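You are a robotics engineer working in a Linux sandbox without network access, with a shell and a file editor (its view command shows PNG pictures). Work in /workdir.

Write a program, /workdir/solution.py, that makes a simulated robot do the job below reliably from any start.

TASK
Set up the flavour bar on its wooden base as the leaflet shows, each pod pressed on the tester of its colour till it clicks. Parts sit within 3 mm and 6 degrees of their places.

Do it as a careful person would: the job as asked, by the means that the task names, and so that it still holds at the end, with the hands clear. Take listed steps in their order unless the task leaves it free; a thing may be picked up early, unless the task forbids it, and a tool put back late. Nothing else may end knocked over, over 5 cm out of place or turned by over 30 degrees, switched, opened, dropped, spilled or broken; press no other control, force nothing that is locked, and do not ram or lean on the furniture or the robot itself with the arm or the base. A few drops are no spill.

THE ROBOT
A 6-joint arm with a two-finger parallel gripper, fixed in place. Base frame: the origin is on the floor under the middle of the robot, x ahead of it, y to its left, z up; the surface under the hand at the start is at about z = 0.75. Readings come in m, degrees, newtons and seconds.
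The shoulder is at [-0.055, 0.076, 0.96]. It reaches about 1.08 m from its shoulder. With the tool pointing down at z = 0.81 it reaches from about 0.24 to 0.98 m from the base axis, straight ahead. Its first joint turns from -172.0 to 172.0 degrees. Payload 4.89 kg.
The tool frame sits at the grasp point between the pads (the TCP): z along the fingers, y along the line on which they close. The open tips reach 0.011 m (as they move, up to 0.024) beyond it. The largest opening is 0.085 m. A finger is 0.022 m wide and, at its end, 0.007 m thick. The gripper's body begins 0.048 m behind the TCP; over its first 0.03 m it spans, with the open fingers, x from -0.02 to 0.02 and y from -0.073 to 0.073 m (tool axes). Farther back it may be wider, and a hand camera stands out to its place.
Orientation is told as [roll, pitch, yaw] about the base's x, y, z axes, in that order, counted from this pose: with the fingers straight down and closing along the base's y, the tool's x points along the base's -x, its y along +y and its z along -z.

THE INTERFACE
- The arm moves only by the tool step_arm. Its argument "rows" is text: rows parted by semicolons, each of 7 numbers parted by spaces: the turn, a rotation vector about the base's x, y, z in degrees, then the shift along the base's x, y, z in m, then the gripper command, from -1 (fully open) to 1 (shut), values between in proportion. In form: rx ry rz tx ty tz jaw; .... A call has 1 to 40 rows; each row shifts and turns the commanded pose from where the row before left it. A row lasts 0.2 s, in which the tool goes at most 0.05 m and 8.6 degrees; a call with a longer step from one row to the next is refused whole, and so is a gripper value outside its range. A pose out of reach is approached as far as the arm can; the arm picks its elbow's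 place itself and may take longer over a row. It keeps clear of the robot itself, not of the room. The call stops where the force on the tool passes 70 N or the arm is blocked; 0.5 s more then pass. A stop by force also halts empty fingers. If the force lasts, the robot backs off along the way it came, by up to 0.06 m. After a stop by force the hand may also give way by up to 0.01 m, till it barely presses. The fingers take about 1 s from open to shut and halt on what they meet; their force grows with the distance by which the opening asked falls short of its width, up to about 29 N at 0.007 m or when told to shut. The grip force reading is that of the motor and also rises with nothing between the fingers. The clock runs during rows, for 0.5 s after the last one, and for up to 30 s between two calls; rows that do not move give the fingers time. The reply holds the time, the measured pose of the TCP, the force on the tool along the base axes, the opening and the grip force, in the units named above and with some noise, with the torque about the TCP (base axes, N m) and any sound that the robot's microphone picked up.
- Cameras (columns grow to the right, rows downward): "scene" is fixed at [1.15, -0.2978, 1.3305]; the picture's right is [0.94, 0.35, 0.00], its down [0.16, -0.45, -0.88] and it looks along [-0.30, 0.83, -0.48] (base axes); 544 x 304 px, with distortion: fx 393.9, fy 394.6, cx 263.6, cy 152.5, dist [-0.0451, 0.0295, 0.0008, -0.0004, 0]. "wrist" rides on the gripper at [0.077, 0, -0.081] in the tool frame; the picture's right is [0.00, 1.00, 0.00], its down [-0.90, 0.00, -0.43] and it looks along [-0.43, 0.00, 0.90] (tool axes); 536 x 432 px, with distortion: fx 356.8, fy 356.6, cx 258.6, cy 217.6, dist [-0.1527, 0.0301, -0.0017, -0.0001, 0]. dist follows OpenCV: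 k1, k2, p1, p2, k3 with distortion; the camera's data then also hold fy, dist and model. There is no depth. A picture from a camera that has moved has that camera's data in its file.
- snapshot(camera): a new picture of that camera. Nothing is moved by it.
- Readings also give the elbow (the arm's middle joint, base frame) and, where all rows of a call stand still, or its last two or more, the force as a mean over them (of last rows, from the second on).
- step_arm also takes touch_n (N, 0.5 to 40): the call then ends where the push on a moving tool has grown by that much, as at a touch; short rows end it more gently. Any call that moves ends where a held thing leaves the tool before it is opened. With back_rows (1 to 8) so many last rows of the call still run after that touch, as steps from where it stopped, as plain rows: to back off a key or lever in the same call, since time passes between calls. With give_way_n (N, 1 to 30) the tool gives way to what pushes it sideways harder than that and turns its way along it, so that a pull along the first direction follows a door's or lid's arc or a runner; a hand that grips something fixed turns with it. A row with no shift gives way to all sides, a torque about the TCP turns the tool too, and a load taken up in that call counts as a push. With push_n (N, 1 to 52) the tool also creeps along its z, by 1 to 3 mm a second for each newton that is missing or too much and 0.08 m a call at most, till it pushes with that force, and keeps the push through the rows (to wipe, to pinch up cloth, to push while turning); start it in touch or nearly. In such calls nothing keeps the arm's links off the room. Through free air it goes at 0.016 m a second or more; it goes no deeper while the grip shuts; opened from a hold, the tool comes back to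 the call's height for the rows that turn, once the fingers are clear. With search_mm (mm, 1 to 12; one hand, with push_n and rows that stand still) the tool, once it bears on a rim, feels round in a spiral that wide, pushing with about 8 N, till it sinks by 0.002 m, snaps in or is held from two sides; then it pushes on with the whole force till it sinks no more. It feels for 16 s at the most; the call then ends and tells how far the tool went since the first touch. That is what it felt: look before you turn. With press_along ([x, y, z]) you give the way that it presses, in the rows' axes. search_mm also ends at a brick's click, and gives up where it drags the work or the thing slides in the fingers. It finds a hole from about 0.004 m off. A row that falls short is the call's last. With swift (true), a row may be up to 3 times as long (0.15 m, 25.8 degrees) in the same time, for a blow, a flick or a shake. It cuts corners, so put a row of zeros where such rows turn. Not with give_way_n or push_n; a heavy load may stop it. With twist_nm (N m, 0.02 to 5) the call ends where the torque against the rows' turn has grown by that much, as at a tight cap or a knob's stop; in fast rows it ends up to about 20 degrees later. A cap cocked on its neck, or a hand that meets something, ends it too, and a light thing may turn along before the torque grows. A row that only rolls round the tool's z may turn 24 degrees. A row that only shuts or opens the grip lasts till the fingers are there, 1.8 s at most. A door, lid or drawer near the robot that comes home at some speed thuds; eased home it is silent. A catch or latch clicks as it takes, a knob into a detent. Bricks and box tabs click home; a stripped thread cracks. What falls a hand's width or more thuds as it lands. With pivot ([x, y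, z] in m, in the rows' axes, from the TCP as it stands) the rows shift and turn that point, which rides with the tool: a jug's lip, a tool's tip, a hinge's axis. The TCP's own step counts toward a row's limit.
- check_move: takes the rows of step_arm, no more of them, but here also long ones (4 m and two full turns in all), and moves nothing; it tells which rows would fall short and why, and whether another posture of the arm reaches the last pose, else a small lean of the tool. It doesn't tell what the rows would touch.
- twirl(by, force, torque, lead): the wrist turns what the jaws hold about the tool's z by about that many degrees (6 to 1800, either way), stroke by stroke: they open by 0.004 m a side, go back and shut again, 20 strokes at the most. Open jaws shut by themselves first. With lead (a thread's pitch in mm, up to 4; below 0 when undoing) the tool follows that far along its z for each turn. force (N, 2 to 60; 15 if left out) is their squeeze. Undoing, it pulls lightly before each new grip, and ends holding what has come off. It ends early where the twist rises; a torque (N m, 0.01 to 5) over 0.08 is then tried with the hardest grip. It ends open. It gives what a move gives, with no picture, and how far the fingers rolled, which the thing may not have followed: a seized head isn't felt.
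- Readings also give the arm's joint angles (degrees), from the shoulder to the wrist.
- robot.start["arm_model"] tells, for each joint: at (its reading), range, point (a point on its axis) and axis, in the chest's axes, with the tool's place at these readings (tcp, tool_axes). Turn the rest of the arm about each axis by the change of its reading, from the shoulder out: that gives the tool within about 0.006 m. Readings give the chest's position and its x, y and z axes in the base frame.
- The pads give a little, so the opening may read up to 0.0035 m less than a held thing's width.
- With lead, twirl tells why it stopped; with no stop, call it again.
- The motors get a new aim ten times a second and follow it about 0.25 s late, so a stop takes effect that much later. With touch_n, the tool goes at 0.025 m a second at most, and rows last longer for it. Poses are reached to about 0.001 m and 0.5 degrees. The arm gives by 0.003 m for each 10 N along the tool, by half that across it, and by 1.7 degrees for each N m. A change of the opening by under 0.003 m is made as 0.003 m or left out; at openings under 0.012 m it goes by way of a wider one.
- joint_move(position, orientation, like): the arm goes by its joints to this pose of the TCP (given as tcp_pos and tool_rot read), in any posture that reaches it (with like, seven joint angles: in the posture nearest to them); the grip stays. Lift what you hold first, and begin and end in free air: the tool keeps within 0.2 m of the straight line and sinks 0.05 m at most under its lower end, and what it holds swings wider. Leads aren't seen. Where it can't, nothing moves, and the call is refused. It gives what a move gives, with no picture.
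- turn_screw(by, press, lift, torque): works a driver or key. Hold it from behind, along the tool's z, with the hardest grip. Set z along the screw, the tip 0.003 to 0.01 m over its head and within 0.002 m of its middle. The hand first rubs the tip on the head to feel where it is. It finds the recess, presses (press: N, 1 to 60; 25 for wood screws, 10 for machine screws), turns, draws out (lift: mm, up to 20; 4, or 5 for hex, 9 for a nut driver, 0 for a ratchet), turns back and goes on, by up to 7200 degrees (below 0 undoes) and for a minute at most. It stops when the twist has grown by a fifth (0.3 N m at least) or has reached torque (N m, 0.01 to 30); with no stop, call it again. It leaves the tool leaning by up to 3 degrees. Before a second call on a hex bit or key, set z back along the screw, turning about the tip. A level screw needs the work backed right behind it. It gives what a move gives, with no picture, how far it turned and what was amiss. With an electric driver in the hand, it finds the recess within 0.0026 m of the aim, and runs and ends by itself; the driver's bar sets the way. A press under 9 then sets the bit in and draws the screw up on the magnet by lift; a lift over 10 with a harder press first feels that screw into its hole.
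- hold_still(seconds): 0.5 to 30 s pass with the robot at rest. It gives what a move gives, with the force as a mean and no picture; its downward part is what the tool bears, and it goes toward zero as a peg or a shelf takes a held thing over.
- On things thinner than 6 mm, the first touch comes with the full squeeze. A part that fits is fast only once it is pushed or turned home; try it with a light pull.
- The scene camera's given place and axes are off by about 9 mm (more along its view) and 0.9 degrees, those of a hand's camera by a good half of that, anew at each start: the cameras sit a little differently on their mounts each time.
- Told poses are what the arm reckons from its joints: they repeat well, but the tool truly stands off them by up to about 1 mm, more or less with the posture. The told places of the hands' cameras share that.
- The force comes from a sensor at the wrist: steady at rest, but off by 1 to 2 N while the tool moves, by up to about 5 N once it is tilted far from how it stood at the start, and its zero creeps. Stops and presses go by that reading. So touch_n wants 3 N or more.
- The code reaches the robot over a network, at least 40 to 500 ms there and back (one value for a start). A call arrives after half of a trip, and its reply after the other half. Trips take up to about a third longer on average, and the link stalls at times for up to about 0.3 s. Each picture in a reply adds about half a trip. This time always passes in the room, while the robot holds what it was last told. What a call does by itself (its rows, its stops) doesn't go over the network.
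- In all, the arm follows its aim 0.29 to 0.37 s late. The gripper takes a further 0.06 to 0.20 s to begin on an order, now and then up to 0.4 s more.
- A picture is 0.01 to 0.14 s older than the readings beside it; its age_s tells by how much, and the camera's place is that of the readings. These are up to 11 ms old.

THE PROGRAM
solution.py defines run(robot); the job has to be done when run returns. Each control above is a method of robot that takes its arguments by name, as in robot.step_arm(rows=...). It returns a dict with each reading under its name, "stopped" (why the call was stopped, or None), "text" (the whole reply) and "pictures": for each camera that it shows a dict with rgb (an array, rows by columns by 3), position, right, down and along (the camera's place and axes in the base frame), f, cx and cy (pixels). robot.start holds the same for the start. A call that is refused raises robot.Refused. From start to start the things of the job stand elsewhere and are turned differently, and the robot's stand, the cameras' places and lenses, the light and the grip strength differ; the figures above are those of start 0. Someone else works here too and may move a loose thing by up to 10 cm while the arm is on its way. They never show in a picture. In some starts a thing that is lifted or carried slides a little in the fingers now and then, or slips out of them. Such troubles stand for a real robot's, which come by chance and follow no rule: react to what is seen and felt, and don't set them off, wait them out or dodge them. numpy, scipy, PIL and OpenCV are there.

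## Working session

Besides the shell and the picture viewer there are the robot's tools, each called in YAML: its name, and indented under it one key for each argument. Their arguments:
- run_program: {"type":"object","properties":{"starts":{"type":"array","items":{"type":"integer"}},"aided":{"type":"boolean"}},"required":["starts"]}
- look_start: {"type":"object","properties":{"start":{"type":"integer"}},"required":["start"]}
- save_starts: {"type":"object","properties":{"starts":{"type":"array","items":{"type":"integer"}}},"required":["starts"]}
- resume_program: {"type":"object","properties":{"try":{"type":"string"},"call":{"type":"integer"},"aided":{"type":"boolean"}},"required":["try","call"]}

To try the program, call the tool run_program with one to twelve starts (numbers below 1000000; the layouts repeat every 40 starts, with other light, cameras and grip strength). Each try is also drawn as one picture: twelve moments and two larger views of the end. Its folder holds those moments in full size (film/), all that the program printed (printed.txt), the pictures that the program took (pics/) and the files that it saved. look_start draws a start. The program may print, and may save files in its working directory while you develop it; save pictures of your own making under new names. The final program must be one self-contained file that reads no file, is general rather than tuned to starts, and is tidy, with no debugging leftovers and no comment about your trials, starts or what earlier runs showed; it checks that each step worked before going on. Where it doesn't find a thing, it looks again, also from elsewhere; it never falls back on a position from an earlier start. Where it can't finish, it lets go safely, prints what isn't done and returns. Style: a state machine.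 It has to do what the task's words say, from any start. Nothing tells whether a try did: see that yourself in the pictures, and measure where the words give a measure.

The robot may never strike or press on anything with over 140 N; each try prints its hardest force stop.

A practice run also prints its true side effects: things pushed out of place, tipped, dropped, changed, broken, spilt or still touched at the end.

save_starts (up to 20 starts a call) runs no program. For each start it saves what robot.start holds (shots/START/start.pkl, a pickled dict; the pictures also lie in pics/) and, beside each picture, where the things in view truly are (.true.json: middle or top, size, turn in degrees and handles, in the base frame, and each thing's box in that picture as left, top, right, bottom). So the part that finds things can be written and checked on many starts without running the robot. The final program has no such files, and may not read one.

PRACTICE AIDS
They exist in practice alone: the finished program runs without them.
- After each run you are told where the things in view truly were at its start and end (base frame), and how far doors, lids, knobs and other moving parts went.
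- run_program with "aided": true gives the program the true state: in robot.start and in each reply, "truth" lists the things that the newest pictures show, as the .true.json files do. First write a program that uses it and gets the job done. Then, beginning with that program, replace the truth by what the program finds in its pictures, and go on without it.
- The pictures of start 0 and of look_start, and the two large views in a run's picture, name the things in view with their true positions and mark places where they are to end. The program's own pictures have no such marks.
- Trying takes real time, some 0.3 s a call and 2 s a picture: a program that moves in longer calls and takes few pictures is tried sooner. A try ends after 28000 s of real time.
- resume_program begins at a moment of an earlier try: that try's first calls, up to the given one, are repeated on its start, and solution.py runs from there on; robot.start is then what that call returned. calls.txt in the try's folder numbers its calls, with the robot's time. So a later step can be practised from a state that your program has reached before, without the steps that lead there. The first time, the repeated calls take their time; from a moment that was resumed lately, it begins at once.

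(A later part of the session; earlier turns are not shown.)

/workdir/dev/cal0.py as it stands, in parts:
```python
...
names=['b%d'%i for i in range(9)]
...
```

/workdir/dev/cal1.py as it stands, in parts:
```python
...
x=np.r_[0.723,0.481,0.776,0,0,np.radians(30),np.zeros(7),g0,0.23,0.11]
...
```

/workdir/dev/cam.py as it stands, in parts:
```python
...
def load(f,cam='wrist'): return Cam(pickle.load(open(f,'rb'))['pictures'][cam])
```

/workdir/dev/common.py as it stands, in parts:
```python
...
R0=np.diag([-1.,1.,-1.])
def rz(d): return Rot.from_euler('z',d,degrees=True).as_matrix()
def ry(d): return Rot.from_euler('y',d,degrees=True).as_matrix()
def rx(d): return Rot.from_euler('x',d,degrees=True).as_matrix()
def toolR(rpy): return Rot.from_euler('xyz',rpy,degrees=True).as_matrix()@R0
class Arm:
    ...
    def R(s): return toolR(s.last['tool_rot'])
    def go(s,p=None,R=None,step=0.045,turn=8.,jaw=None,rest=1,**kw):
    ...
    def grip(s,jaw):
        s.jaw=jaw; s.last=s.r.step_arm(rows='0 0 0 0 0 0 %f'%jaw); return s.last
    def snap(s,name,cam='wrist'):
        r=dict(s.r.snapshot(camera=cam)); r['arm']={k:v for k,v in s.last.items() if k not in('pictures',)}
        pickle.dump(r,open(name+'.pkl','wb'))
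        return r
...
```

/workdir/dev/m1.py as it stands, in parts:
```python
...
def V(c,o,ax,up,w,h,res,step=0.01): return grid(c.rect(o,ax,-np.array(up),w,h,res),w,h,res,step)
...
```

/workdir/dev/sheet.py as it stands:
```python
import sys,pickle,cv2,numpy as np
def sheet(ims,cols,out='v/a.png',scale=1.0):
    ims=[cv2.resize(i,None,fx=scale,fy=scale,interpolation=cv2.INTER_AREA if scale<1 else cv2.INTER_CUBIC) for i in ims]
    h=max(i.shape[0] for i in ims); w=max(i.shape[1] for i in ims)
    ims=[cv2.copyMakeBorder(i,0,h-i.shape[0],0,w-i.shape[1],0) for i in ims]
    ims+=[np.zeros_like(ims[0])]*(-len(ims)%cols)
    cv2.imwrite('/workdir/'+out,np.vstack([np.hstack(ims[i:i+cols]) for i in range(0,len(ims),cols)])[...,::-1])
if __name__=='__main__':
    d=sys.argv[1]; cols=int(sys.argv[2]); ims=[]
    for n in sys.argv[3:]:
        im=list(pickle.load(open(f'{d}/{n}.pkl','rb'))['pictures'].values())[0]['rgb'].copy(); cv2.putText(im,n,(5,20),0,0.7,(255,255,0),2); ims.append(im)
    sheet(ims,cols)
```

View /workdir/v/a.png

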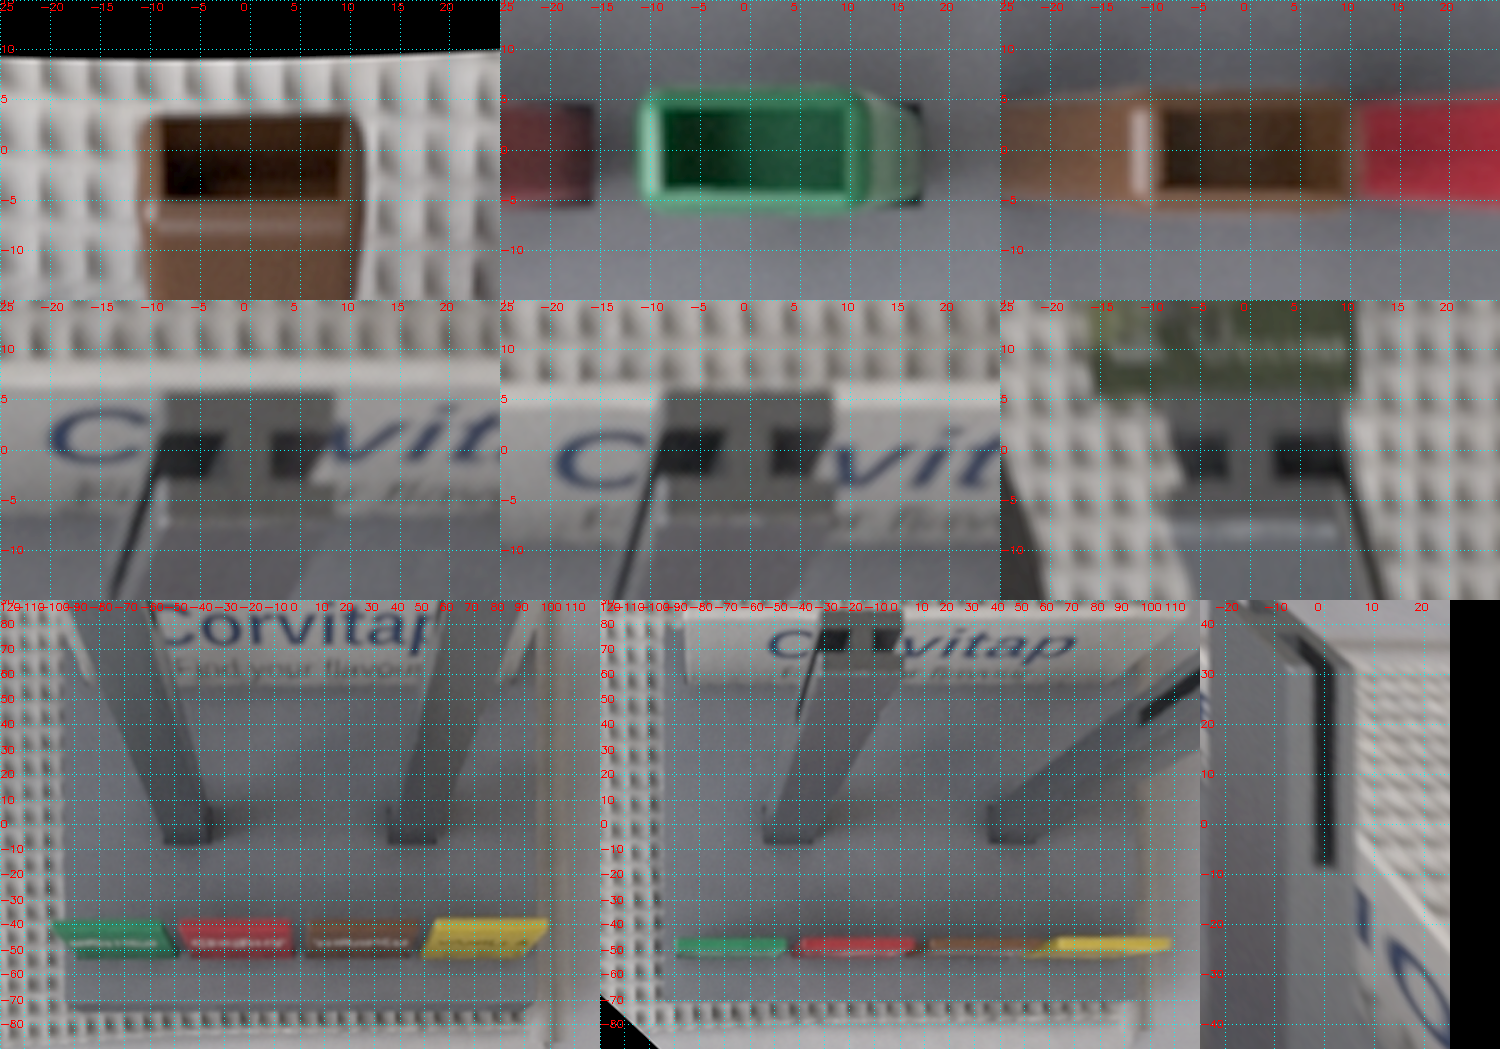

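```bash
cd /workdir
cat > dev/reach.py <<'EOF'
import sys;sys.path.insert(0,'dev')
from common import *
import json
def slack(p,R):
    z=R[:,2]; W=p-0.242*z-np.array([0.06,0,0.96]); rho=np.hypot(W[0],W[1]); q1=np.arctan2(W[1],W[0])-np.arcsin(0.134/rho)
    a=np.array([-np.sin(q1),np.cos(q1),0]); u=-np.cross(a,z); u/=np.linalg.norm(u)
    return 0.817-np.linalg.norm(W-0.1*u-0.134*a)
if __name__=='__main__':
  print(slack(np.array([0.6353, 0.4558, 1.1476]),toolR([-0.4, 14.0, 42.7])))
  for s in range(40):
    t=json.load(open(f'shots/{s}/pics/000_scene.true.json'))['things']; T={x['name']:x for x in t}
    H=T['header board'];B=T['flavour bar base'];V=T['vanilla plate']
    out=[]
    for lean in (0,3):
        best=(-1,);bp=(-1,)
        for off in np.arange(-.075,.06,.005):
            for th in range(-60,61,5):
                G=rx(lean)@ry(-th)@R0; g=np.array([off,0,0.018])-0.018*G[:,2]
                Rh=rz(H['yaw']); pk=slack(np.array(H['centre'])+Rh@g+[0,0,0.016],Rh@G)
                Rb=rz(B['yaw']); G2=ry(-th)@R0; pl=slack(np.array(B['centre'])*[1,1,0]+Rb@(g+[0,0.038,0.955]),Rb@G2)
                if abs(off)<=.061: best=max(best,(round(min(pk,pl),3),round(off,3),th))
                bp=max(bp,(round(pk,3),round(off,3),th))
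        out+=[best,bp]
    Rv=rz(V['yaw'])
    print(s,B['yaw'],' '.join(str(tuple(map(float,o))) for o in out),'van %.3f'%slack(np.array(V['centre'])+Rv@[0.011,0,0.045],Rv@R0))
EOF
python3 dev/reach.py
```

```text
0.000871245637364515
0 30.0 (0.001, -0.06, 55.0) (0.002, -0.065, 55.0) (0.009, -0.06, 45.0) (0.01, -0.07, 50.0) van 0.012
1 -150.0 (0.051, -0.045, 15.0) (0.103, -0.075, 55.0) (0.06, -0.06, 10.0) (0.11, -0.075, 50.0) van 0.043
2 -154.0 (0.062, 0.02, 25.0) (0.086, -0.065, 50.0) (0.072, 0.005, 20.0) (0.094, -0.06, 45.0) van 0.109
3 139.0 (0.051, 0.025, 35.0) (0.095, -0.075, 55.0) (0.055, 0.02, 30.0) (0.101, -0.075, 50.0) van 0.044
4 39.0 (0.114, -0.06, 50.0) (0.117, -0.075, 55.0) (0.12, -0.06, 50.0) (0.124, -0.075, 50.0) van 0.074
5 49.0 (0.125, -0.06, 50.0) (0.127, -0.075, 55.0) (0.132, -0.06, 50.0) (0.134, -0.075, 50.0) van 0.103
6 -138.0 (-0.017, 0.04, 15.0) (0.019, -0.045, 50.0) (-0.006, 0.0, 5.0) (0.028, -0.06, 45.0) van 0.052
7 55.0 (0.061, -0.06, 55.0) (0.063, -0.075, 55.0) (0.068, -0.055, 50.0) (0.07, -0.07, 50.0) van 0.058
8 -36.0 (0.006, -0.04, 50.0) (0.006, -0.04, 50.0) (0.015, -0.06, 45.0) (0.015, -0.06, 45.0) van 0.045
9 31.0 (0.113, -0.06, 55.0) (0.116, -0.075, 55.0) (0.12, -0.06, 50.0) (0.123, -0.075, 50.0) van 0.073
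10 -76.0 (0.038, -0.035, 40.0) (0.056, -0.075, 50.0) (0.043, -0.025, 40.0) (0.062, -0.075, 50.0) van 0.004
11 48.0 (0.174, -0.06, 50.0) (0.176, -0.07, 50.0) (0.18, -0.06, 50.0) (0.183, -0.07, 50.0) van 0.143
12 -153.0 (0.133, -0.035, 5.0) (0.184, -0.07, 55.0) (0.143, -0.025, 5.0) (0.192, -0.075, 50.0) van 0.172
13 80.0 (0.065, -0.06, 50.0) (0.065, -0.06, 50.0) (0.073, -0.06, 45.0) (0.074, -0.075, 45.0) van 0.083
14 -120.0 (0.014, -0.04, 10.0) (0.068, -0.075, 55.0) (0.023, -0.055, 5.0) (0.075, -0.075, 50.0) van 0.033
15 58.0 (0.01, -0.06, 55.0) (0.011, -0.07, 55.0) (0.018, -0.06, 45.0) (0.019, -0.07, 45.0) van 0.024
16 85.0 (0.182, -0.06, 55.0) (0.184, -0.075, 50.0) (0.19, -0.06, 45.0) (0.192, -0.075, 45.0) van 0.172
17 58.0 (0.184, -0.06, 50.0) (0.184, -0.06, 50.0) (0.192, -0.06, 45.0) (0.193, -0.075, 45.0) van 0.192
18 56.0 (0.075, -0.06, 55.0) (0.077, -0.07, 55.0) (0.082, -0.06, 50.0) (0.085, -0.075, 50.0) van 0.061
19 -146.0 (0.004, -0.015, 10.0) (0.068, -0.075, 55.0) (0.013, -0.03, 5.0) (0.075, -0.075, 50.0) van 0.033
20 41.0 (0.075, -0.06, 55.0) (0.077, -0.07, 55.0) (0.082, -0.06, 50.0) (0.085, -0.075, 50.0) van 0.061
21 130.0 (-0.002, -0.045, 40.0) (0.006, -0.07, 55.0) (0.004, -0.06, 30.0) (0.014, -0.075, 50.0) van -0.000
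22 36.0 (0.081, -0.06, 55.0) (0.083, -0.075, 55.0) (0.088, -0.06, 50.0) (0.09, -0.075, 50.0) van 0.076
23 29.0 (0.074, -0.06, 55.0) (0.077, -0.075, 55.0) (0.081, -0.06, 50.0) (0.084, -0.075, 50.0) van 0.060
24 -126.0 (0.106, -0.04, 10.0) (0.166, -0.075, 50.0) (0.114, -0.03, 10.0) (0.172, -0.075, 50.0) van 0.113
25 -161.0 (-0.042, -0.015, 10.0) (0.019, -0.075, 55.0) (-0.032, -0.055, 0.0) (0.026, -0.075, 50.0) van -0.009
26 53.0 (0.132, -0.06, 50.0) (0.133, -0.07, 55.0) (0.139, -0.06, 50.0) (0.141, -0.075, 50.0) van 0.129
27 -164.0 (0.005, 0.04, 30.0) (0.035, -0.07, 55.0) (0.016, -0.045, 10.0) (0.043, -0.07, 45.0) van 0.047
28 5.0 (0.085, -0.045, 50.0) (0.086, -0.065, 50.0) (0.094, -0.06, 45.0) (0.094, -0.06, 45.0) van 0.109
29 74.0 (0.025, -0.06, 55.0) (0.027, -0.07, 55.0) (0.032, -0.06, 50.0) (0.035, -0.075, 50.0) van 0.017
30 75.0 (0.105, -0.06, 50.0) (0.106, -0.075, 55.0) (0.112, -0.055, 45.0) (0.114, -0.075, 45.0) van 0.112
31 -127.0 (-0.026, -0.035, 15.0) (0.019, -0.075, 55.0) (-0.017, -0.05, 10.0) (0.026, -0.075, 50.0) van -0.009
32 -89.0 (0.007, 0.055, 40.0) (0.033, -0.07, 55.0) (0.016, 0.01, 25.0) (0.041, -0.07, 45.0) van 0.042
33 -132.0 (-0.018, 0.035, 15.0) (0.033, -0.075, 50.0) (-0.008, 0.0, 5.0) (0.04, -0.07, 50.0) van 0.041
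34 -145.0 (0.042, 0.055, 25.0) (0.065, -0.02, 50.0) (0.053, -0.06, 0.0) (0.075, -0.065, 40.0) van 0.106
35 59.0 (0.086, -0.06, 55.0) (0.091, -0.075, 55.0) (0.093, -0.06, 50.0) (0.098, -0.075, 50.0) van 0.021
36 -140.0 (-0.01, 0.03, 30.0) (0.027, -0.075, 55.0) (0.001, -0.055, 10.0) (0.034, -0.075, 50.0) van 0.017
37 -150.0 (0.031, 0.01, 20.0) (0.077, -0.07, 55.0) (0.041, -0.03, 10.0) (0.085, -0.075, 50.0) van 0.061
38 23.0 (0.051, -0.06, 55.0) (0.056, -0.075, 50.0) (0.058, -0.06, 50.0) (0.062, -0.075, 50.0) van 0.004
39 -49.0 (-0.004, 0.055, 60.0) (0.033, -0.075, 50.0) (-0.003, 0.055, 60.0) (0.04, -0.07, 50.0) van 0.041
```

```bash
cd /workdir; cat dev/common.py > solution.py; cat >> solution.py <<'EOF'
def jw(w): return float(np.clip(1-2*w/0.085,-1,1))
def run(robot):
    np.set_printoptions(suppress=True,precision=2,linewidth=160)
    a=Arm(robot)
    T={t['name']:t for t in robot.start['truth']}
    c=lambda n:np.array(T[n]['centre'])
    Rb=Rot.from_rotvec([0.31,-0.82,30.12],degrees=True).as_matrix(); pb=np.array([0.72293,0.4805,0.775])+Rb@[0,0.0005,0]
    def show(tag,ref=None):
        r=a.last; print(tag,(Rb.T@(a.p-ref)*1e3) if ref is not None else a.p,'F',r['contact_force'],'w',r['gripper_width'],r['gripper_force'],'t',r['clock'],{k:v for k,v in r.items() if k not in BASE})
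    BASE=set(robot.start)|{"joints allow a turn about the tool's z of"}
    def pick(name,centre,yaw,G,g,h,wopen,lift):
        Rp=rz(yaw); p=centre+Rp@g; R=Rp@G
        a.go([0.65,0.42,1.03]); a.go(None,R,jaw=jw(wopen)); a.go(p+[0,0,h],R); a.snap(name+'_pre'); a.go(p+[0,0,0.025],R); a.go(p,R,step=0.01); a.snap(name+'_at')
        a.grip(1); show(name+' grip'); a.snap(name+'_grip'); a.go(p+[0,0,lift],R,step=0.01); show(' lifted'); a.snap(name+'_lift')
        a.go(p+[-0.02,-0.02,h]); a.go([0.65,0.42,1.03])
    def probe(name,hole,G,g,half,offs,depth=0.022):
        p=hole+Rb@(g+[0,0,half]); R=Rb@G
        a.go(None,R); a.go(p+[0,0,0.05],R); a.go(p+Rb@[0,0,0.012],R); a.snap(name+'_hover')
        for dx,dy in offs:
            q=p+Rb@[dx*1e-3,dy*1e-3,0]
            a.go(q+Rb@[0,0,0.004],R,step=0.005); a.go(q+Rb@[0,0,0.004],R)
            a.go(q-Rb@[0,0,depth],R,step=0.002,touch_n=4,rest=0); show(' off %.1f %.1f'%(dx,dy),p)
            if (dx,dy)!=offs[-1]: a.go(a.p+Rb[:,2]*(0.004-(Rb.T@(a.p-p))[2]),R,step=0.005)
        a.snap(name+'_in'); return p,R
    def leave(name,w):
        a.grip(jw(w)); a.go(a.p+[0,0,0.04],step=0.02); a.snap(name+'_left'); a.go([a.p[0],a.p[1],max(a.p[2],0.98)])
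    OFF=[(0,2.5),(0,1.6),(0,1.),(0,-1.),(0,-1.6),(2.5,0),(1.6,0),(1,0),(-1,0),(-1.6,0),(0,0)]
    g=np.array([-0.008,0,0.022+0.024-0.018])
    pick('plate',c('tobacco plate'),-48,rz(0)@R0,g,0.14,0.02,0.025)
    probe('plate',pb+Rb@[-0.078,-0.040,0],R0,g,0.022,OFF); leave('plate',0.016)
    g=np.array([0,0,0.039+0.024-0.024])
    pick('tester',c('vanilla tester'),-45,rz(90)@R0,g,0.06,0.036,0.025)
    probe('tester',pb+Rb@[0.026,-0.002,0],rz(90)@R0,g,0.039,OFF); dz=a.p.copy(); leave('tester',0.036)
    top=dz
    g=np.array([0,0,-0.006+0.024])
    pick('pod',c('vanilla pod'),-45,rz(90)@R0,g,0.08,0.036,0.02)
    p,R=probe('pod',top,rz(90)@R0,g,0.0175,OFF,0.012)
    for f in (10,20,30):
        a.go(a.p-Rb[:,2]*0.012,R,step=0.001,touch_n=f,rest=0); show(' press %d'%f,p); print(a.last['text'])
    leave('pod',0.036)
EOF
```

```text
(no output)
```

run_program:
  starts: [0]
  aided: true

```text
start 0: the program ran to its end; ended at 270 s after 198 calls; force stops 0; side effects: none; picture: runs/006_start0/film.png
truly, at the start (base frame, m): flavour bar base middle [0.723, 0.481, 0.764], turned 30.0 degrees; tobacco plate middle [0.897, 0.281, 0.78], turned -48.0 degrees; tobacco tester middle [0.57, 0.706, 0.796], turned -45.0 degrees; menthol plate middle [0.836, 0.349, 0.78], turned -48.0 degrees; menthol tester middle [0.635, 0.641, 0.796], turned -45.0 degrees; vanilla plate middle [0.928, 0.247, 0.78], turned -48.0 degrees; vanilla tester middle [0.537, 0.738, 0.796], turned -45.0 degrees; cherry plate middle [0.866, 0.315, 0.78], turned -48.0 degrees; cherry tester middle [0.602, 0.673, 0.796], turned -45.0 degrees; grooved post middle [0.89, 0.366, 0.834], turned -48.0 degrees; grooved post middle [0.95, 0.299, 0.834], turned -48.0 degrees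; header board middle [0.963, 0.372, 0.788], turned -48.0 degrees; tobacco pod middle [0.639, 0.577, 0.759], turned 42.0 degrees; menthol pod middle [0.587, 0.539, 0.758], turned -79.0 degrees; vanilla pod middle [0.523, 0.658, 0.781], turned -45.0 degrees; cherry pod middle [0.647, 0.703, 0.759], turned -39.0 degrees
truly, at the end (base frame, m): flavour bar base middle [0.722, 0.481, 0.764], turned 30.0 degrees; tobacco plate middle [0.675, 0.407, 0.784], turned 30.0 degrees; tobacco tester middle [0.57, 0.706, 0.796], turned -45.0 degrees; menthol plate middle [0.836, 0.349, 0.78], turned -48.0 degrees; menthol tester middle [0.635, 0.641, 0.796], turned -45.0 degrees; vanilla plate middle [0.928, 0.247, 0.78], turned -48.0 degrees; vanilla tester middle [0.746, 0.492, 0.798], turned 30.0 degrees; cherry plate middle [0.866, 0.315, 0.78], turned -48.0 degrees; cherry tester middle [0.602, 0.673, 0.796], turned -45.0 degrees; grooved post middle [0.89, 0.366, 0.834], turned -48.0 degrees; grooved post middle [0.95, 0.299, 0.834], turned -48.0 degrees; header board middle [0.963, 0.372, 0.788], turned -48.0 degrees; tobacco pod middle [0.639, 0.577, 0.759], turned 42.0 degrees; menthol pod middle [0.587, 0.539, 0.758], turned -79.0 degrees; vanilla pod middle [0.745, 0.492, 0.847], turned 30.0 degrees; cherry pod middle [0.647, 0.703, 0.759], turned -39.0 degrees
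 the commanded pose now lies on the row's line, as far along as the tool got"}
STOP stopped in row 8: the force on the tool changed by as much as was asked; the commanded pose now lies on the row's line, as far along as the tool got
 off 0.0 0.0 [ 0.08 -0.2  -5.6 ] F [-0.2, -1.3, 0.9] w 0.0241 28.7 t 256.1 {'stopped in row 8': "the force on the tool changed by as much as was asked; the commanded pose now lies on the row's line, as far along as the tool got"}
STOP stopped in row 8: the force on the tool changed by as much as was asked; the commanded pose now lies on the row's line, as far along as the tool got
 press 10 [ 0.07 -0.2  -5.7 ] F [-0.4, -1.3, 1.0] w 0.0241 29.7 t 258.5 {'stopped in row 8': "the force on the tool changed by as much as was asked; the commanded pose now lies on the row's line, as far along as the tool got"}
clock: 258.5
tcp_pos: [0.745, 0.4914, 0.8673]
tool_rot: [-1.1, -0.1, 120.1]
contact_force: [-0.4, -1.3, 1.0]
ft_torque: [0.2, -0.06, 0.02]
gripper_width: 0.0241
gripper_force: 29.7
joint angles: [26.5, 54.9, 0.0, 49.4, 105.5, 89.9, -93.7]
elbow: [0.368, 0.1609, 1.2039]
joints allow a turn about the tool's z of: [260.0, -80.0]
chest position: [-0.0001, 0.0, 0.9601]
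chest axes: [[1.0, 0.0, 0.0], [0.0, 1.0, 0.0], [0.0, 0.0, 1.0]]
stopped in row 8: the force on the tool changed by as much as was asked; the commanded pose now lies on the row's line, as far along as the tool got
 press 20 [ 0.5  -0.23 -7.3 ] F [-2.6, -1.8, 19.4] w 0.0241 28.5 t 261.8 {'heard': 'snap'}
clock: 261.8
tcp_pos: [0.7454, 0.4916, 0.8657]
tool_rot: [-0.9, -0.2, 120.1]
contact_force: [-2.6, -1.8, 19.4]
ft_torque: [0.08, -0.02, 0.02]
gripper_width: 0.0241
gripper_force: 28.5
joint angles: [26.4, 55.3, 0.0, 48.9, 105.1, 89.8, -93.7]
elbow: [0.37, 0.1619, 1.2019]
joints allow a turn about the tool's z of: [260.0, -80.0]
chest position: [-0.0006, -0.0003, 0.9601]
chest axes: [[1.0, 0.0, 0.0005], [0.0, 1.0, 0.0003], [-0.0005, -0.0003, 1.0]]
heard: snap
 press 30 [ 0.88 -0.35 -8.11] F [-4.5, -3.0, 37.3] w 0.0241 28.2 t 265.1 {}
clock: 265.1
tcp_pos: [0.7458, 0.4917, 0.8649]
tool_rot: [-1.4, -0.1, 120.1]
contact_force: [-4.5, -3.0, 37.3]
ft_torque: [-0.01, 0.11, 0.01]
gripper_width: 0.0241
gripper_force: 28.2
joint angles: [26.4, 55.3, 0.0, 49.3, 105.8, 89.8, -93.7]
elbow: [0.37, 0.1619, 1.2019]
joints allow a turn about the tool's z of: [260.0, -80.0]
chest position: [-0.001, -0.0006, 0.96]
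chest axes: [[1.0, 0.0, 0.001], [0.0, 1.0, 0.0007], [-0.001, -0.0007, 1.0]]
```

```bash
cd /workdir; grep -E "^ ?(off|plate|tester|pod|lifted|out)" runs/006_start0/printed.txt | sed "s/the force on the tool changed.*got/T/; s/stopped in row//" | cut -c1-150; python3 dev/sheet.py runs/006_start0 3 plate_pre plate_at plate_hover tester_pre tester_lift tester_hover pod_hover pod_in pod_left
```

```text
plate grip [0.89 0.29 0.81] F [0.2, 0.2, 0.8] w 0.0038 25.1 t 12.1 {'mean force': [0.32, 0.31, 1.01]}
 lifted [0.89 0.29 0.83] F [0.5, -1.2, -0.2] w 0.0038 25.0 t 13.7 {}
 off 0.0 2.5 [0.44 2.25 0.95] F [-0.1, -0.7, 1.3] w 0.0038 25.1 t 27.4 {' 5': "T"}
 off 0.0 1.6 [0.44 2.25 0.65] F [-0.2, -0.6, -0.1] w 0.0038 24.7 t 32.3 {' 5': "T"}
 off 0.0 1.0 [-0.05  0.6  -7.34] F [1.1, -1.3, -0.1] w 0.0038 24.8 t 37.9 {' 8': "T"}
 off 0.0 -1.0 [ 0.41 -0.45 -5.15] F [-0.3, 1.6, 0.3] w 0.0038 25.1 t 43.6 {' 7': "T"}
 off 0.0 -1.6 [ 0.39 -2.23  0.86] F [-0.3, -0.2, 1.0] w 0.0038 25.3 t 48.8 {' 5': "T"}
 off 2.5 0.0 [2.51 0.24 0.62] F [1.1, -0.8, 0.3] w 0.0038 25.4 t 53.7 {' 5': "T"}
 off 1.6 0.0 [ 0.89 -0.33 -0.15] F [-0.1, -0.7, -0.1] w 0.0038 25.1 t 58.6 {' 5': "T"}
 off 1.0 0.0 [  0.76  -0.49 -11.15] F [-0.3, -0.2, 1.7] w 0.0038 25.5 t 64.7 {' 11': "T"}
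 off -1.0 0.0 [ -0.45  -0.01 -10.14] F [1.8, 0.0, 0.1] w 0.0038 24.6 t 71.2 {' 10': "T"}
 off -1.6 0.0 [-1.86 -0.12  0.99] F [0.4, 0.0, 0.2] w 0.0038 25.2 t 76.5 {' 5': "T"}
 off 0.0 0.0 [ -0.03  -0.26 -11.24] F [0.2, 0.2, 0.3] w 0.0038 25.7 t 82.6 {' 11': "T"}
tester grip [0.54 0.74 0.84] F [-0.3, -1.2, 1.1] w 0.0241 28.6 t 96.8 {'mean force': [0.08, -1.19, 0.85]}
 lifted [0.54 0.74 0.86] F [0.7, -0.8, -1.1] w 0.0241 29.1 t 98.4 {}
 off 0.0 2.5 [0.26 3.03 1.31] F [-0.5, -0.6, 1.2] w 0.0241 28.6 t 112.0 {' 5': "T"}
 off 0.0 1.6 [-0.22  1.81  1.22] F [-0.6, -0.2, 0.8] w 0.0241 28.6 t 116.8 {' 4': "T"}
 off 0.0 1.0 [ -0.23   1.19 -14.88] F [0.7, -1.4, -0.1] w 0.0241 28.5 t 123.2 {' 12': "T"}
 off 0.0 -1.0 [  0.17  -0.1  -15.78] F [0.2, -0.7, 1.0] w 0.0241 29.0 t 130.4 {' 13': "T"}
 off 0.0 -1.6 [-0.3  -2.31  1.33] F [0.5, -0.6, 0.8] w 0.0241 28.8 t 135.7 {' 4': "T"}
 off 2.5 0.0 [2.6  0.29 1.18] F [0.5, -0.6, 0.8] w 0.0241 28.5 t 140.7 {' 5': "T"}
 off 1.6 0.0 [ 1.44 -0.31  1.3 ] F [0.5, -0.4, 1.3] w 0.0241 28.6 t 145.4 {' 4': "T"}
 off 1.0 0.0 [-0.01  0.12 -4.48] F [-1.8, -0.6, 0.7] w 0.0241 29.0 t 150.7 {' 7': "T"}
 off -1.0 0.0 [ -0.44   0.26 -15.78] F [2.0, -0.1, 0.8] w 0.0241 28.7 t 157.5 {' 13': "T"}
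 off -1.6 0.0 [-1.43 -0.25 -7.96] F [-0.3, -1.1, -0.8] w 0.0241 29.1 t 163.8 {' 8': "T"}
 off 0.0 0.0 [ -0.13   0.19 -15.88] F [0.3, -0.8, 1.1] w 0.0241 29.0 t 170.9 {' 14': "T"}
pod grip [0.52 0.66 0.8 ] F [-0.2, -1.5, 0.8] w 0.0241 28.8 t 186.6 {'mean force': [-0.12, -1.26, 0.73]}
 lifted [0.52 0.66 0.82] F [0.2, -0.5, 0.3] w 0.0241 29.4 t 188.0 {}
 off 0.0 2.5 [0.34 2.49 0.6 ] F [0.7, -1.1, 0.5] w 0.0241 28.8 t 201.8 {' 5': "T"}
 off 0.0 1.6 [0.15 1.56 1.  ] F [0.4, -1.0, 0.9] w 0.0241 29.0 t 206.5 {' 4': "T"}
 off 0.0 1.0 [ 0.12  1.27 -5.5 ] F [-0.3, -0.9, 1.7] w 0.0241 28.8 t 212.1 {' 8': "T"}
 off 0.0 -1.0 [ 0.39 -0.85 -5.8 ] F [-0.1, -0.7, 0.9] w 0.0241 28.5 t 217.9 {' 8': "T"}
 off 0.0 -1.6 [ 0.29 -1.02 -5.8 ] F [-0.5, -0.2, 0.8] w 0.0241 28.2 t 223.8 {' 8': "T"}
 off 2.5 0.0 [ 3.35 -0.3   0.85] F [-0.3, -0.8, 0.5] w 0.0241 29.4 t 228.9 {' 5': "T"}
 off 1.6 0.0 [2.74 0.05 0.66] F [0.4, -0.7, 0.6] w 0.0241 28.8 t 233.9 {' 6': "T"}
 off 1.0 0.0 [ 1.03 -0.75 -5.71] F [0.3, -0.7, 0.8] w 0.0241 28.4 t 239.4 {' 8': "T"}
 off -1.0 0.0 [-0.77 -0.06 -5.78] F [0.2, -1.5, 0.6] w 0.0241 29.0 t 245.3 {' 9': "T"}
 off -1.6 0.0 [-1.76 -0.34  0.83] F [-0.6, -1.4, 0.3] w 0.0241 28.7 t 250.6 {' 5': "T"}
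 off 0.0 0.0 [ 0.08 -0.2  -5.6 ] F [-0.2, -1.3, 0.9] w 0.0241 28.7 t 256.1 {' 8': "T"}
```

View /workdir/v/a.png

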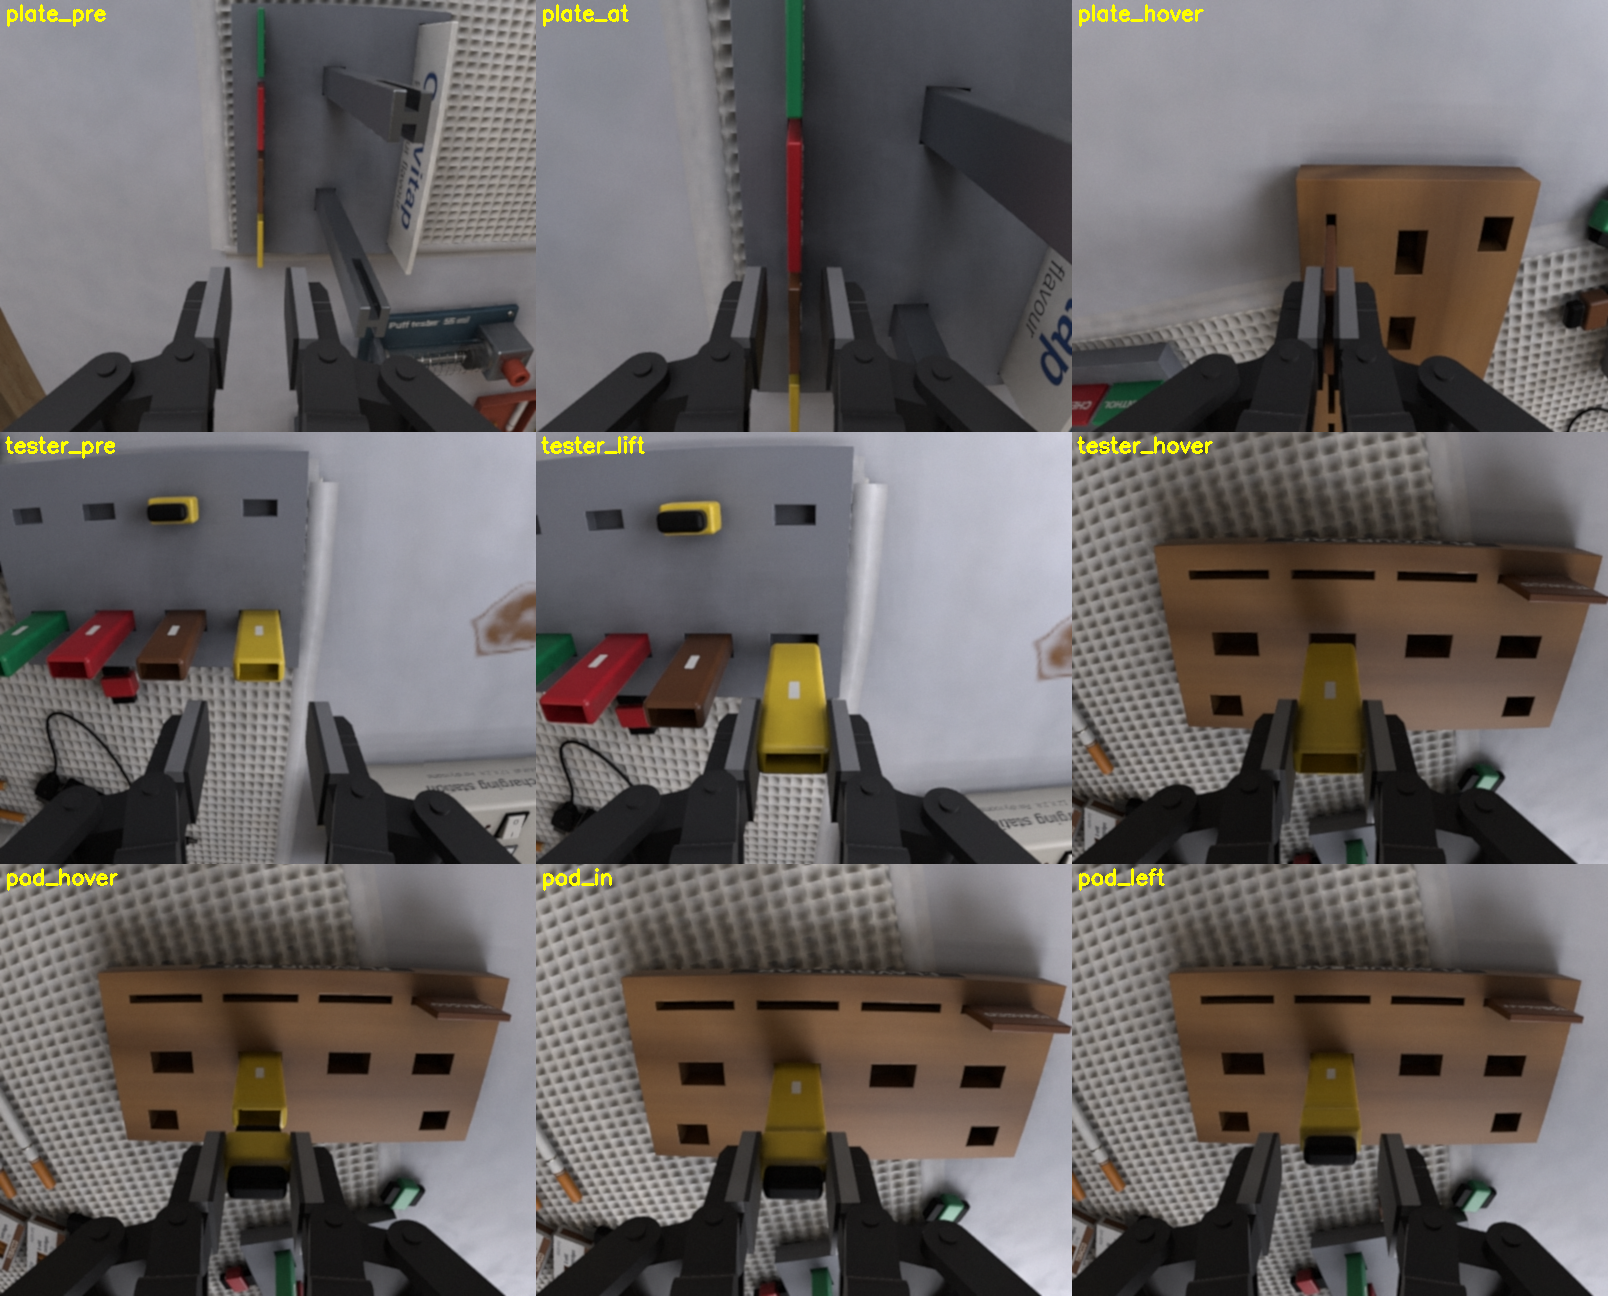

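```bash
cd /workdir
cat dev/common.py > solution.py; cat >> solution.py <<'EOF'
def run(robot):
    np.set_printoptions(suppress=True,precision=2,linewidth=160)
    a=Arm(robot)
    T={t['name']:t for t in robot.start['truth']}
    c=lambda n:np.array(T[n]['centre'])
    cmd=a.p.copy(); Rc=a.R.copy()
    def mv(tag,d,n=1,rest=1,rv=(0,0,0),**kw):
        nonlocal cmd,Rc
        d=np.array(d)*1e-3; rv=np.array(rv,float)
        rows=[list(rv/n)+list(d/n)+[0]]*n+[[0]*7]*rest
        a.last=robot.step_arm(rows=';'.join(' '.join('%.6f'%v for v in r) for r in rows),**kw)
        cmd=cmd+d; Rc=Rot.from_rotvec(rv,degrees=True).as_matrix()@Rc
        print(tag,d*1e3,'err',(a.p-cmd)*1e3,Rot.from_matrix(a.R@Rc.T).as_rotvec(degrees=True),a.last['stopped'] or '')
    mv('far',(np.array([0.7,0.35,0.95])-cmd)*1e3,14)
    mv('rest',[0,0,0],1,3)
    mv('down',[0,0,-50],3)
    for k in range(5): mv('y',[0,0.4,0])
    for k in range(5): mv('y',[0,-0.4,0])
    for k in range(5): mv('x',[0.4,0,0])
    for k in range(5): mv('x',[-0.4,0,0])
    mv('y',[0,5,0]);mv('dn',[0,0,-10],4);mv('y',[0,-5,0]);mv('dn',[0,0,-10],4);mv('up',[0,0,10],4);mv('dn',[0,0,-10],4,touch_n=4)
    mv('x',[5,0,0]);mv('dn',[0,0,-10],4);mv('x',[-5,0,0]);mv('dn',[0,0,-10],4)
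    mv('up',[0,0,60],4)
    mv('rot',[0,0,0],5,rv=(0,0,30));mv('dn',[0,0,-20],4);mv('rot',[0,0,0],5,rv=(0,0,-30));mv('dn',[0,0,-20],4)
    mv('rot',[0,0,0],5,rv=(0,-30,0));mv('dn',[0,0,-20],4);mv('rest',[0,0,0],1,5)
    a.go([0.7,0.4,1.02],rz(45)@R0)
    a.go([0.70,0.45,0.98],rz(-45)@R0)
    a.go([0.75,0.52,0.96],rz(-90)@ry(-12)@R0); a.snap('back1')
    a.go([0.78,0.50,0.93],rz(-70)@ry(-25)@R0); a.snap('back2')
EOF
```

```text
(no output)
```

run_program:
  starts: [11]
  aided: true

```text
start 11: the program ran to its end; ended at 72 s after 47 calls; force stops 0; side effects: none; picture: runs/007_start11/film.png
truly, at the start (base frame, m): flavour bar base middle [0.623, 0.346, 0.764], turned 48.0 degrees; tobacco plate middle [0.786, 0.164, 0.78], turned -45.0 degrees; tobacco tester middle [0.464, 0.6, 0.796], turned -45.0 degrees; menthol plate middle [0.721, 0.229, 0.78], turned -45.0 degrees; menthol tester middle [0.529, 0.535, 0.796], turned -45.0 degrees; vanilla plate middle [0.819, 0.132, 0.78], turned -45.0 degrees; vanilla tester middle [0.431, 0.632, 0.796], turned -45.0 degrees; cherry plate middle [0.754, 0.197, 0.78], turned -45.0 degrees; cherry tester middle [0.496, 0.567, 0.796], turned -45.0 degrees; grooved post middle [0.774, 0.249, 0.834], turned -45.0 degrees; grooved post middle [0.838, 0.185, 0.834], turned -45.0 degrees; header board middle [0.848, 0.258, 0.788], turned -45.0 degrees; tobacco pod middle [0.545, 0.467, 0.759], turned 52.0 degrees; menthol pod middle [0.452, 0.454, 0.756], turned -144.0 degrees; vanilla pod middle [0.416, 0.552, 0.781], turned -45.0 degrees; cherry pod middle [0.384, 0.585, 0.781], turned -45.0 degrees
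truly, at the end (base frame, m): flavour bar base middle [0.623, 0.346, 0.764], turned 48.0 degrees; tobacco plate middle [0.786, 0.164, 0.78], turned -45.0 degrees; tobacco tester middle [0.464, 0.6, 0.796], turned -45.0 degrees; menthol plate middle [0.721, 0.229, 0.78], turned -45.0 degrees; menthol tester middle [0.529, 0.535, 0.796], turned -45.0 degrees; vanilla plate middle [0.819, 0.132, 0.78], turned -45.0 degrees; vanilla tester middle [0.431, 0.632, 0.796], turned -45.0 degrees; cherry plate middle [0.754, 0.197, 0.78], turned -45.0 degrees; cherry tester middle [0.496, 0.567, 0.796], turned -45.0 degrees; grooved post middle [0.774, 0.249, 0.834], turned -45.0 degrees; grooved post middle [0.838, 0.185, 0.834], turned -45.0 degrees; header board middle [0.848, 0.258, 0.788], turned -45.0 degrees; tobacco pod middle [0.545, 0.467, 0.759], turned 52.0 degrees; menthol pod middle [0.452, 0.454, 0.756], turned -144.0 degrees; vanilla pod middle [0.416, 0.552, 0.781], turned -45.0 degrees; cherry pod middle [0.384, 0.585, 0.781], turned -45.0 degrees
0.7 315.6 -65.6] err [-0.4 -0.4 -0.3] [0.  0.1 0. ] 
rest [0. 0. 0.] err [-0.3 -0.7 -0.2] [0.1 0.1 0. ] 
down [  0.   0. -50.] err [-0.4 -0.7  0. ] [0.1 0.1 0. ] 
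y [0.  0.4 0. ] err [-0.3 -1.1  0.2] [0.1 0.1 0. ] 
y [0.  0.4 0. ] err [-0.3 -1.5  0.2] [0.1 0.1 0. ] 
y [0.  0.4 0. ] err [-0.8 -0.5 -0.2] [0.1 0.1 0. ] 
y [0.  0.4 0. ] err [-0.8 -0.9 -0.2] [0.1 0.1 0. ] 
y [0.  0.4 0. ] err [-0.6 -0.5  0.1] [0.1 0.1 0. ] 
y [ 0.  -0.4  0. ] err [-0.8 -0.9  0. ] [0.1 0.1 0. ] 
y [ 0.  -0.4  0. ] err [-0.8 -0.4 -0.1] [0.1 0.1 0. ] 
y [ 0.  -0.4  0. ] err [-0.8  0.   0. ] [0.1 0.1 0. ] 
y [ 0.  -0.4  0. ] err [-0.6 -1.1 -0.1] [0.1 0.1 0. ] 
y [ 0.  -0.4  0. ] err [-0.6 -0.7 -0.2] [0.1 0.1 0. ] 
x [0.4 0.  0. ] err [-1.  -0.7 -0.2] [0.1 0.1 0. ] 
x [0.4 0.  0. ] err [-0.4 -1.  -0.1] [0.1 0.1 0. ] 
x [0.4 0.  0. ] err [-0.9 -1.  -0.1] [0.1 0.1 0. ] 
x [0.4 0.  0. ] err [-1.2 -1.  -0.1] [0.1 0.1 0. ] 
x [0.4 0.  0. ] err [-0.3 -0.8 -0.2] [0.1 0.1 0. ] 
x [-0.4  0.   0. ] err [ 0.1 -0.8 -0.1] [0.1 0.1 0. ] 
x [-0.4  0.   0. ] err [-0.9 -1.   0. ] [0.1 0.1 0. ] 
x [-0.4  0.   0. ] err [-0.5 -1.1  0. ] [0.1 0.1 0. ] 
x [-0.4  0.   0. ] err [-0.9 -0.6 -0.2] [0.1 0.1 0. ] 
x [-0.4  0.   0. ] err [-0.4 -0.7 -0.3] [0.1 0.1 0. ] 
y [0. 5. 0.] err [-0.4 -1.   0. ] [0.1 0.1 0. ] 
dn [  0.   0. -10.] err [-0.2 -0.9 -0.2] [0.1 0.1 0. ] 
y [ 0. -5.  0.] err [-0.6 -0.5 -0.3] [0.1 0.1 0. ] 
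dn [  0.   0. -10.] err [-0.3 -0.5 -0.1] [0.1 0.1 0. ] 
up [ 0.  0. 10.] err [-0.6 -0.5 -0.4] [0.1 0.1 0. ] 
dn [  0.   0. -10.] err [-0.7 -0.6 -0.1] [0.1 0.1 0. ] 
x [5. 0. 0.] err [-0.5 -1.  -0.3] [0.1 0.1 0. ] 
dn [  0.   0. -10.] err [-0.5 -0.9 -0.4] [0.1 0.1 0. ] 
x [-5.  0.  0.] err [-0.1 -0.7  0. ] [0.1 0.1 0. ] 
dn [  0.   0. -10.] err [-0.3 -0.6 -0.4] [0.1 0.1 0. ] 
up [ 0.  0. 60.] err [-0.4 -0.7 -0.3] [0.1 0.1 0. ] 
rot [0. 0. 0.] err [-0.5 -0.6 -0.4] [ 0.04  0.14 -0.1 ] 
dn [  0.   0. -20.] err [-0.3 -0.6 -0.6] [ 0.04  0.14 -0.1 ] 
rot [0. 0. 0.] err [-0.4 -0.5 -0.4] [0.1 0.1 0.2] 
dn [  0.   0. -20.] err [-0.3 -0.5 -0.5] [0.1 0.1 0.2] 
rot [0. 0. 0.] err [-0.9 -0.6 -0.2] [ 0.09  0.1  -0.15] 
dn [  0.   0. -20.] err [-1.  -0.6 -0.4] [ 0.09  0.2  -0.15] 
rest [0. 0. 0.] err [-1.  -0.6 -0.3] [ 0.09  0.2  -0.15] 
out of reach, approached as far as the arm can row 6 (row 6: joint 3 at its end (1 is at the shoulder); short by 0.004 m and 1.0 degrees)
out of reach, approached as far as the arm can row 1 (row 1: joint 3 at its end (1 is at the shoulder); short by 0.008 m and 4.0 degrees)
```

```bash
cd /workdir; head -24 runs/007_start11/printed.txt;  python3 dev/sheet.py runs/007_start11 2 back1 back2
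```

```text
far [ 70.7 315.6 -65.6] err [-0.4 -0.4 -0.3] [0.  0.1 0. ] 
rest [0. 0. 0.] err [-0.3 -0.7 -0.2] [0.1 0.1 0. ] 
down [  0.   0. -50.] err [-0.4 -0.7  0. ] [0.1 0.1 0. ] 
y [0.  0.4 0. ] err [-0.3 -1.1  0.2] [0.1 0.1 0. ] 
y [0.  0.4 0. ] err [-0.3 -1.5  0.2] [0.1 0.1 0. ] 
y [0.  0.4 0. ] err [-0.8 -0.5 -0.2] [0.1 0.1 0. ] 
y [0.  0.4 0. ] err [-0.8 -0.9 -0.2] [0.1 0.1 0. ] 
y [0.  0.4 0. ] err [-0.6 -0.5  0.1] [0.1 0.1 0. ] 
y [ 0.  -0.4  0. ] err [-0.8 -0.9  0. ] [0.1 0.1 0. ] 
y [ 0.  -0.4  0. ] err [-0.8 -0.4 -0.1] [0.1 0.1 0. ] 
y [ 0.  -0.4  0. ] err [-0.8  0.   0. ] [0.1 0.1 0. ] 
y [ 0.  -0.4  0. ] err [-0.6 -1.1 -0.1] [0.1 0.1 0. ] 
y [ 0.  -0.4  0. ] err [-0.6 -0.7 -0.2] [0.1 0.1 0. ] 
x [0.4 0.  0. ] err [-1.  -0.7 -0.2] [0.1 0.1 0. ] 
x [0.4 0.  0. ] err [-0.4 -1.  -0.1] [0.1 0.1 0. ] 
x [0.4 0.  0. ] err [-0.9 -1.  -0.1] [0.1 0.1 0. ] 
x [0.4 0.  0. ] err [-1.2 -1.  -0.1] [0.1 0.1 0. ] 
x [0.4 0.  0. ] err [-0.3 -0.8 -0.2] [0.1 0.1 0. ] 
x [-0.4  0.   0. ] err [ 0.1 -0.8 -0.1] [0.1 0.1 0. ] 
x [-0.4  0.   0. ] err [-0.9 -1.   0. ] [0.1 0.1 0. ] 
x [-0.4  0.   0. ] err [-0.5 -1.1  0. ] [0.1 0.1 0. ] 
x [-0.4  0.   0. ] err [-0.9 -0.6 -0.2] [0.1 0.1 0. ] 
x [-0.4  0.   0. ] err [-0.4 -0.7 -0.3] [0.1 0.1 0. ] 
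y [0. 5. 0.] err [-0.4 -1.   0. ] [0.1 0.1 0. ] 
```

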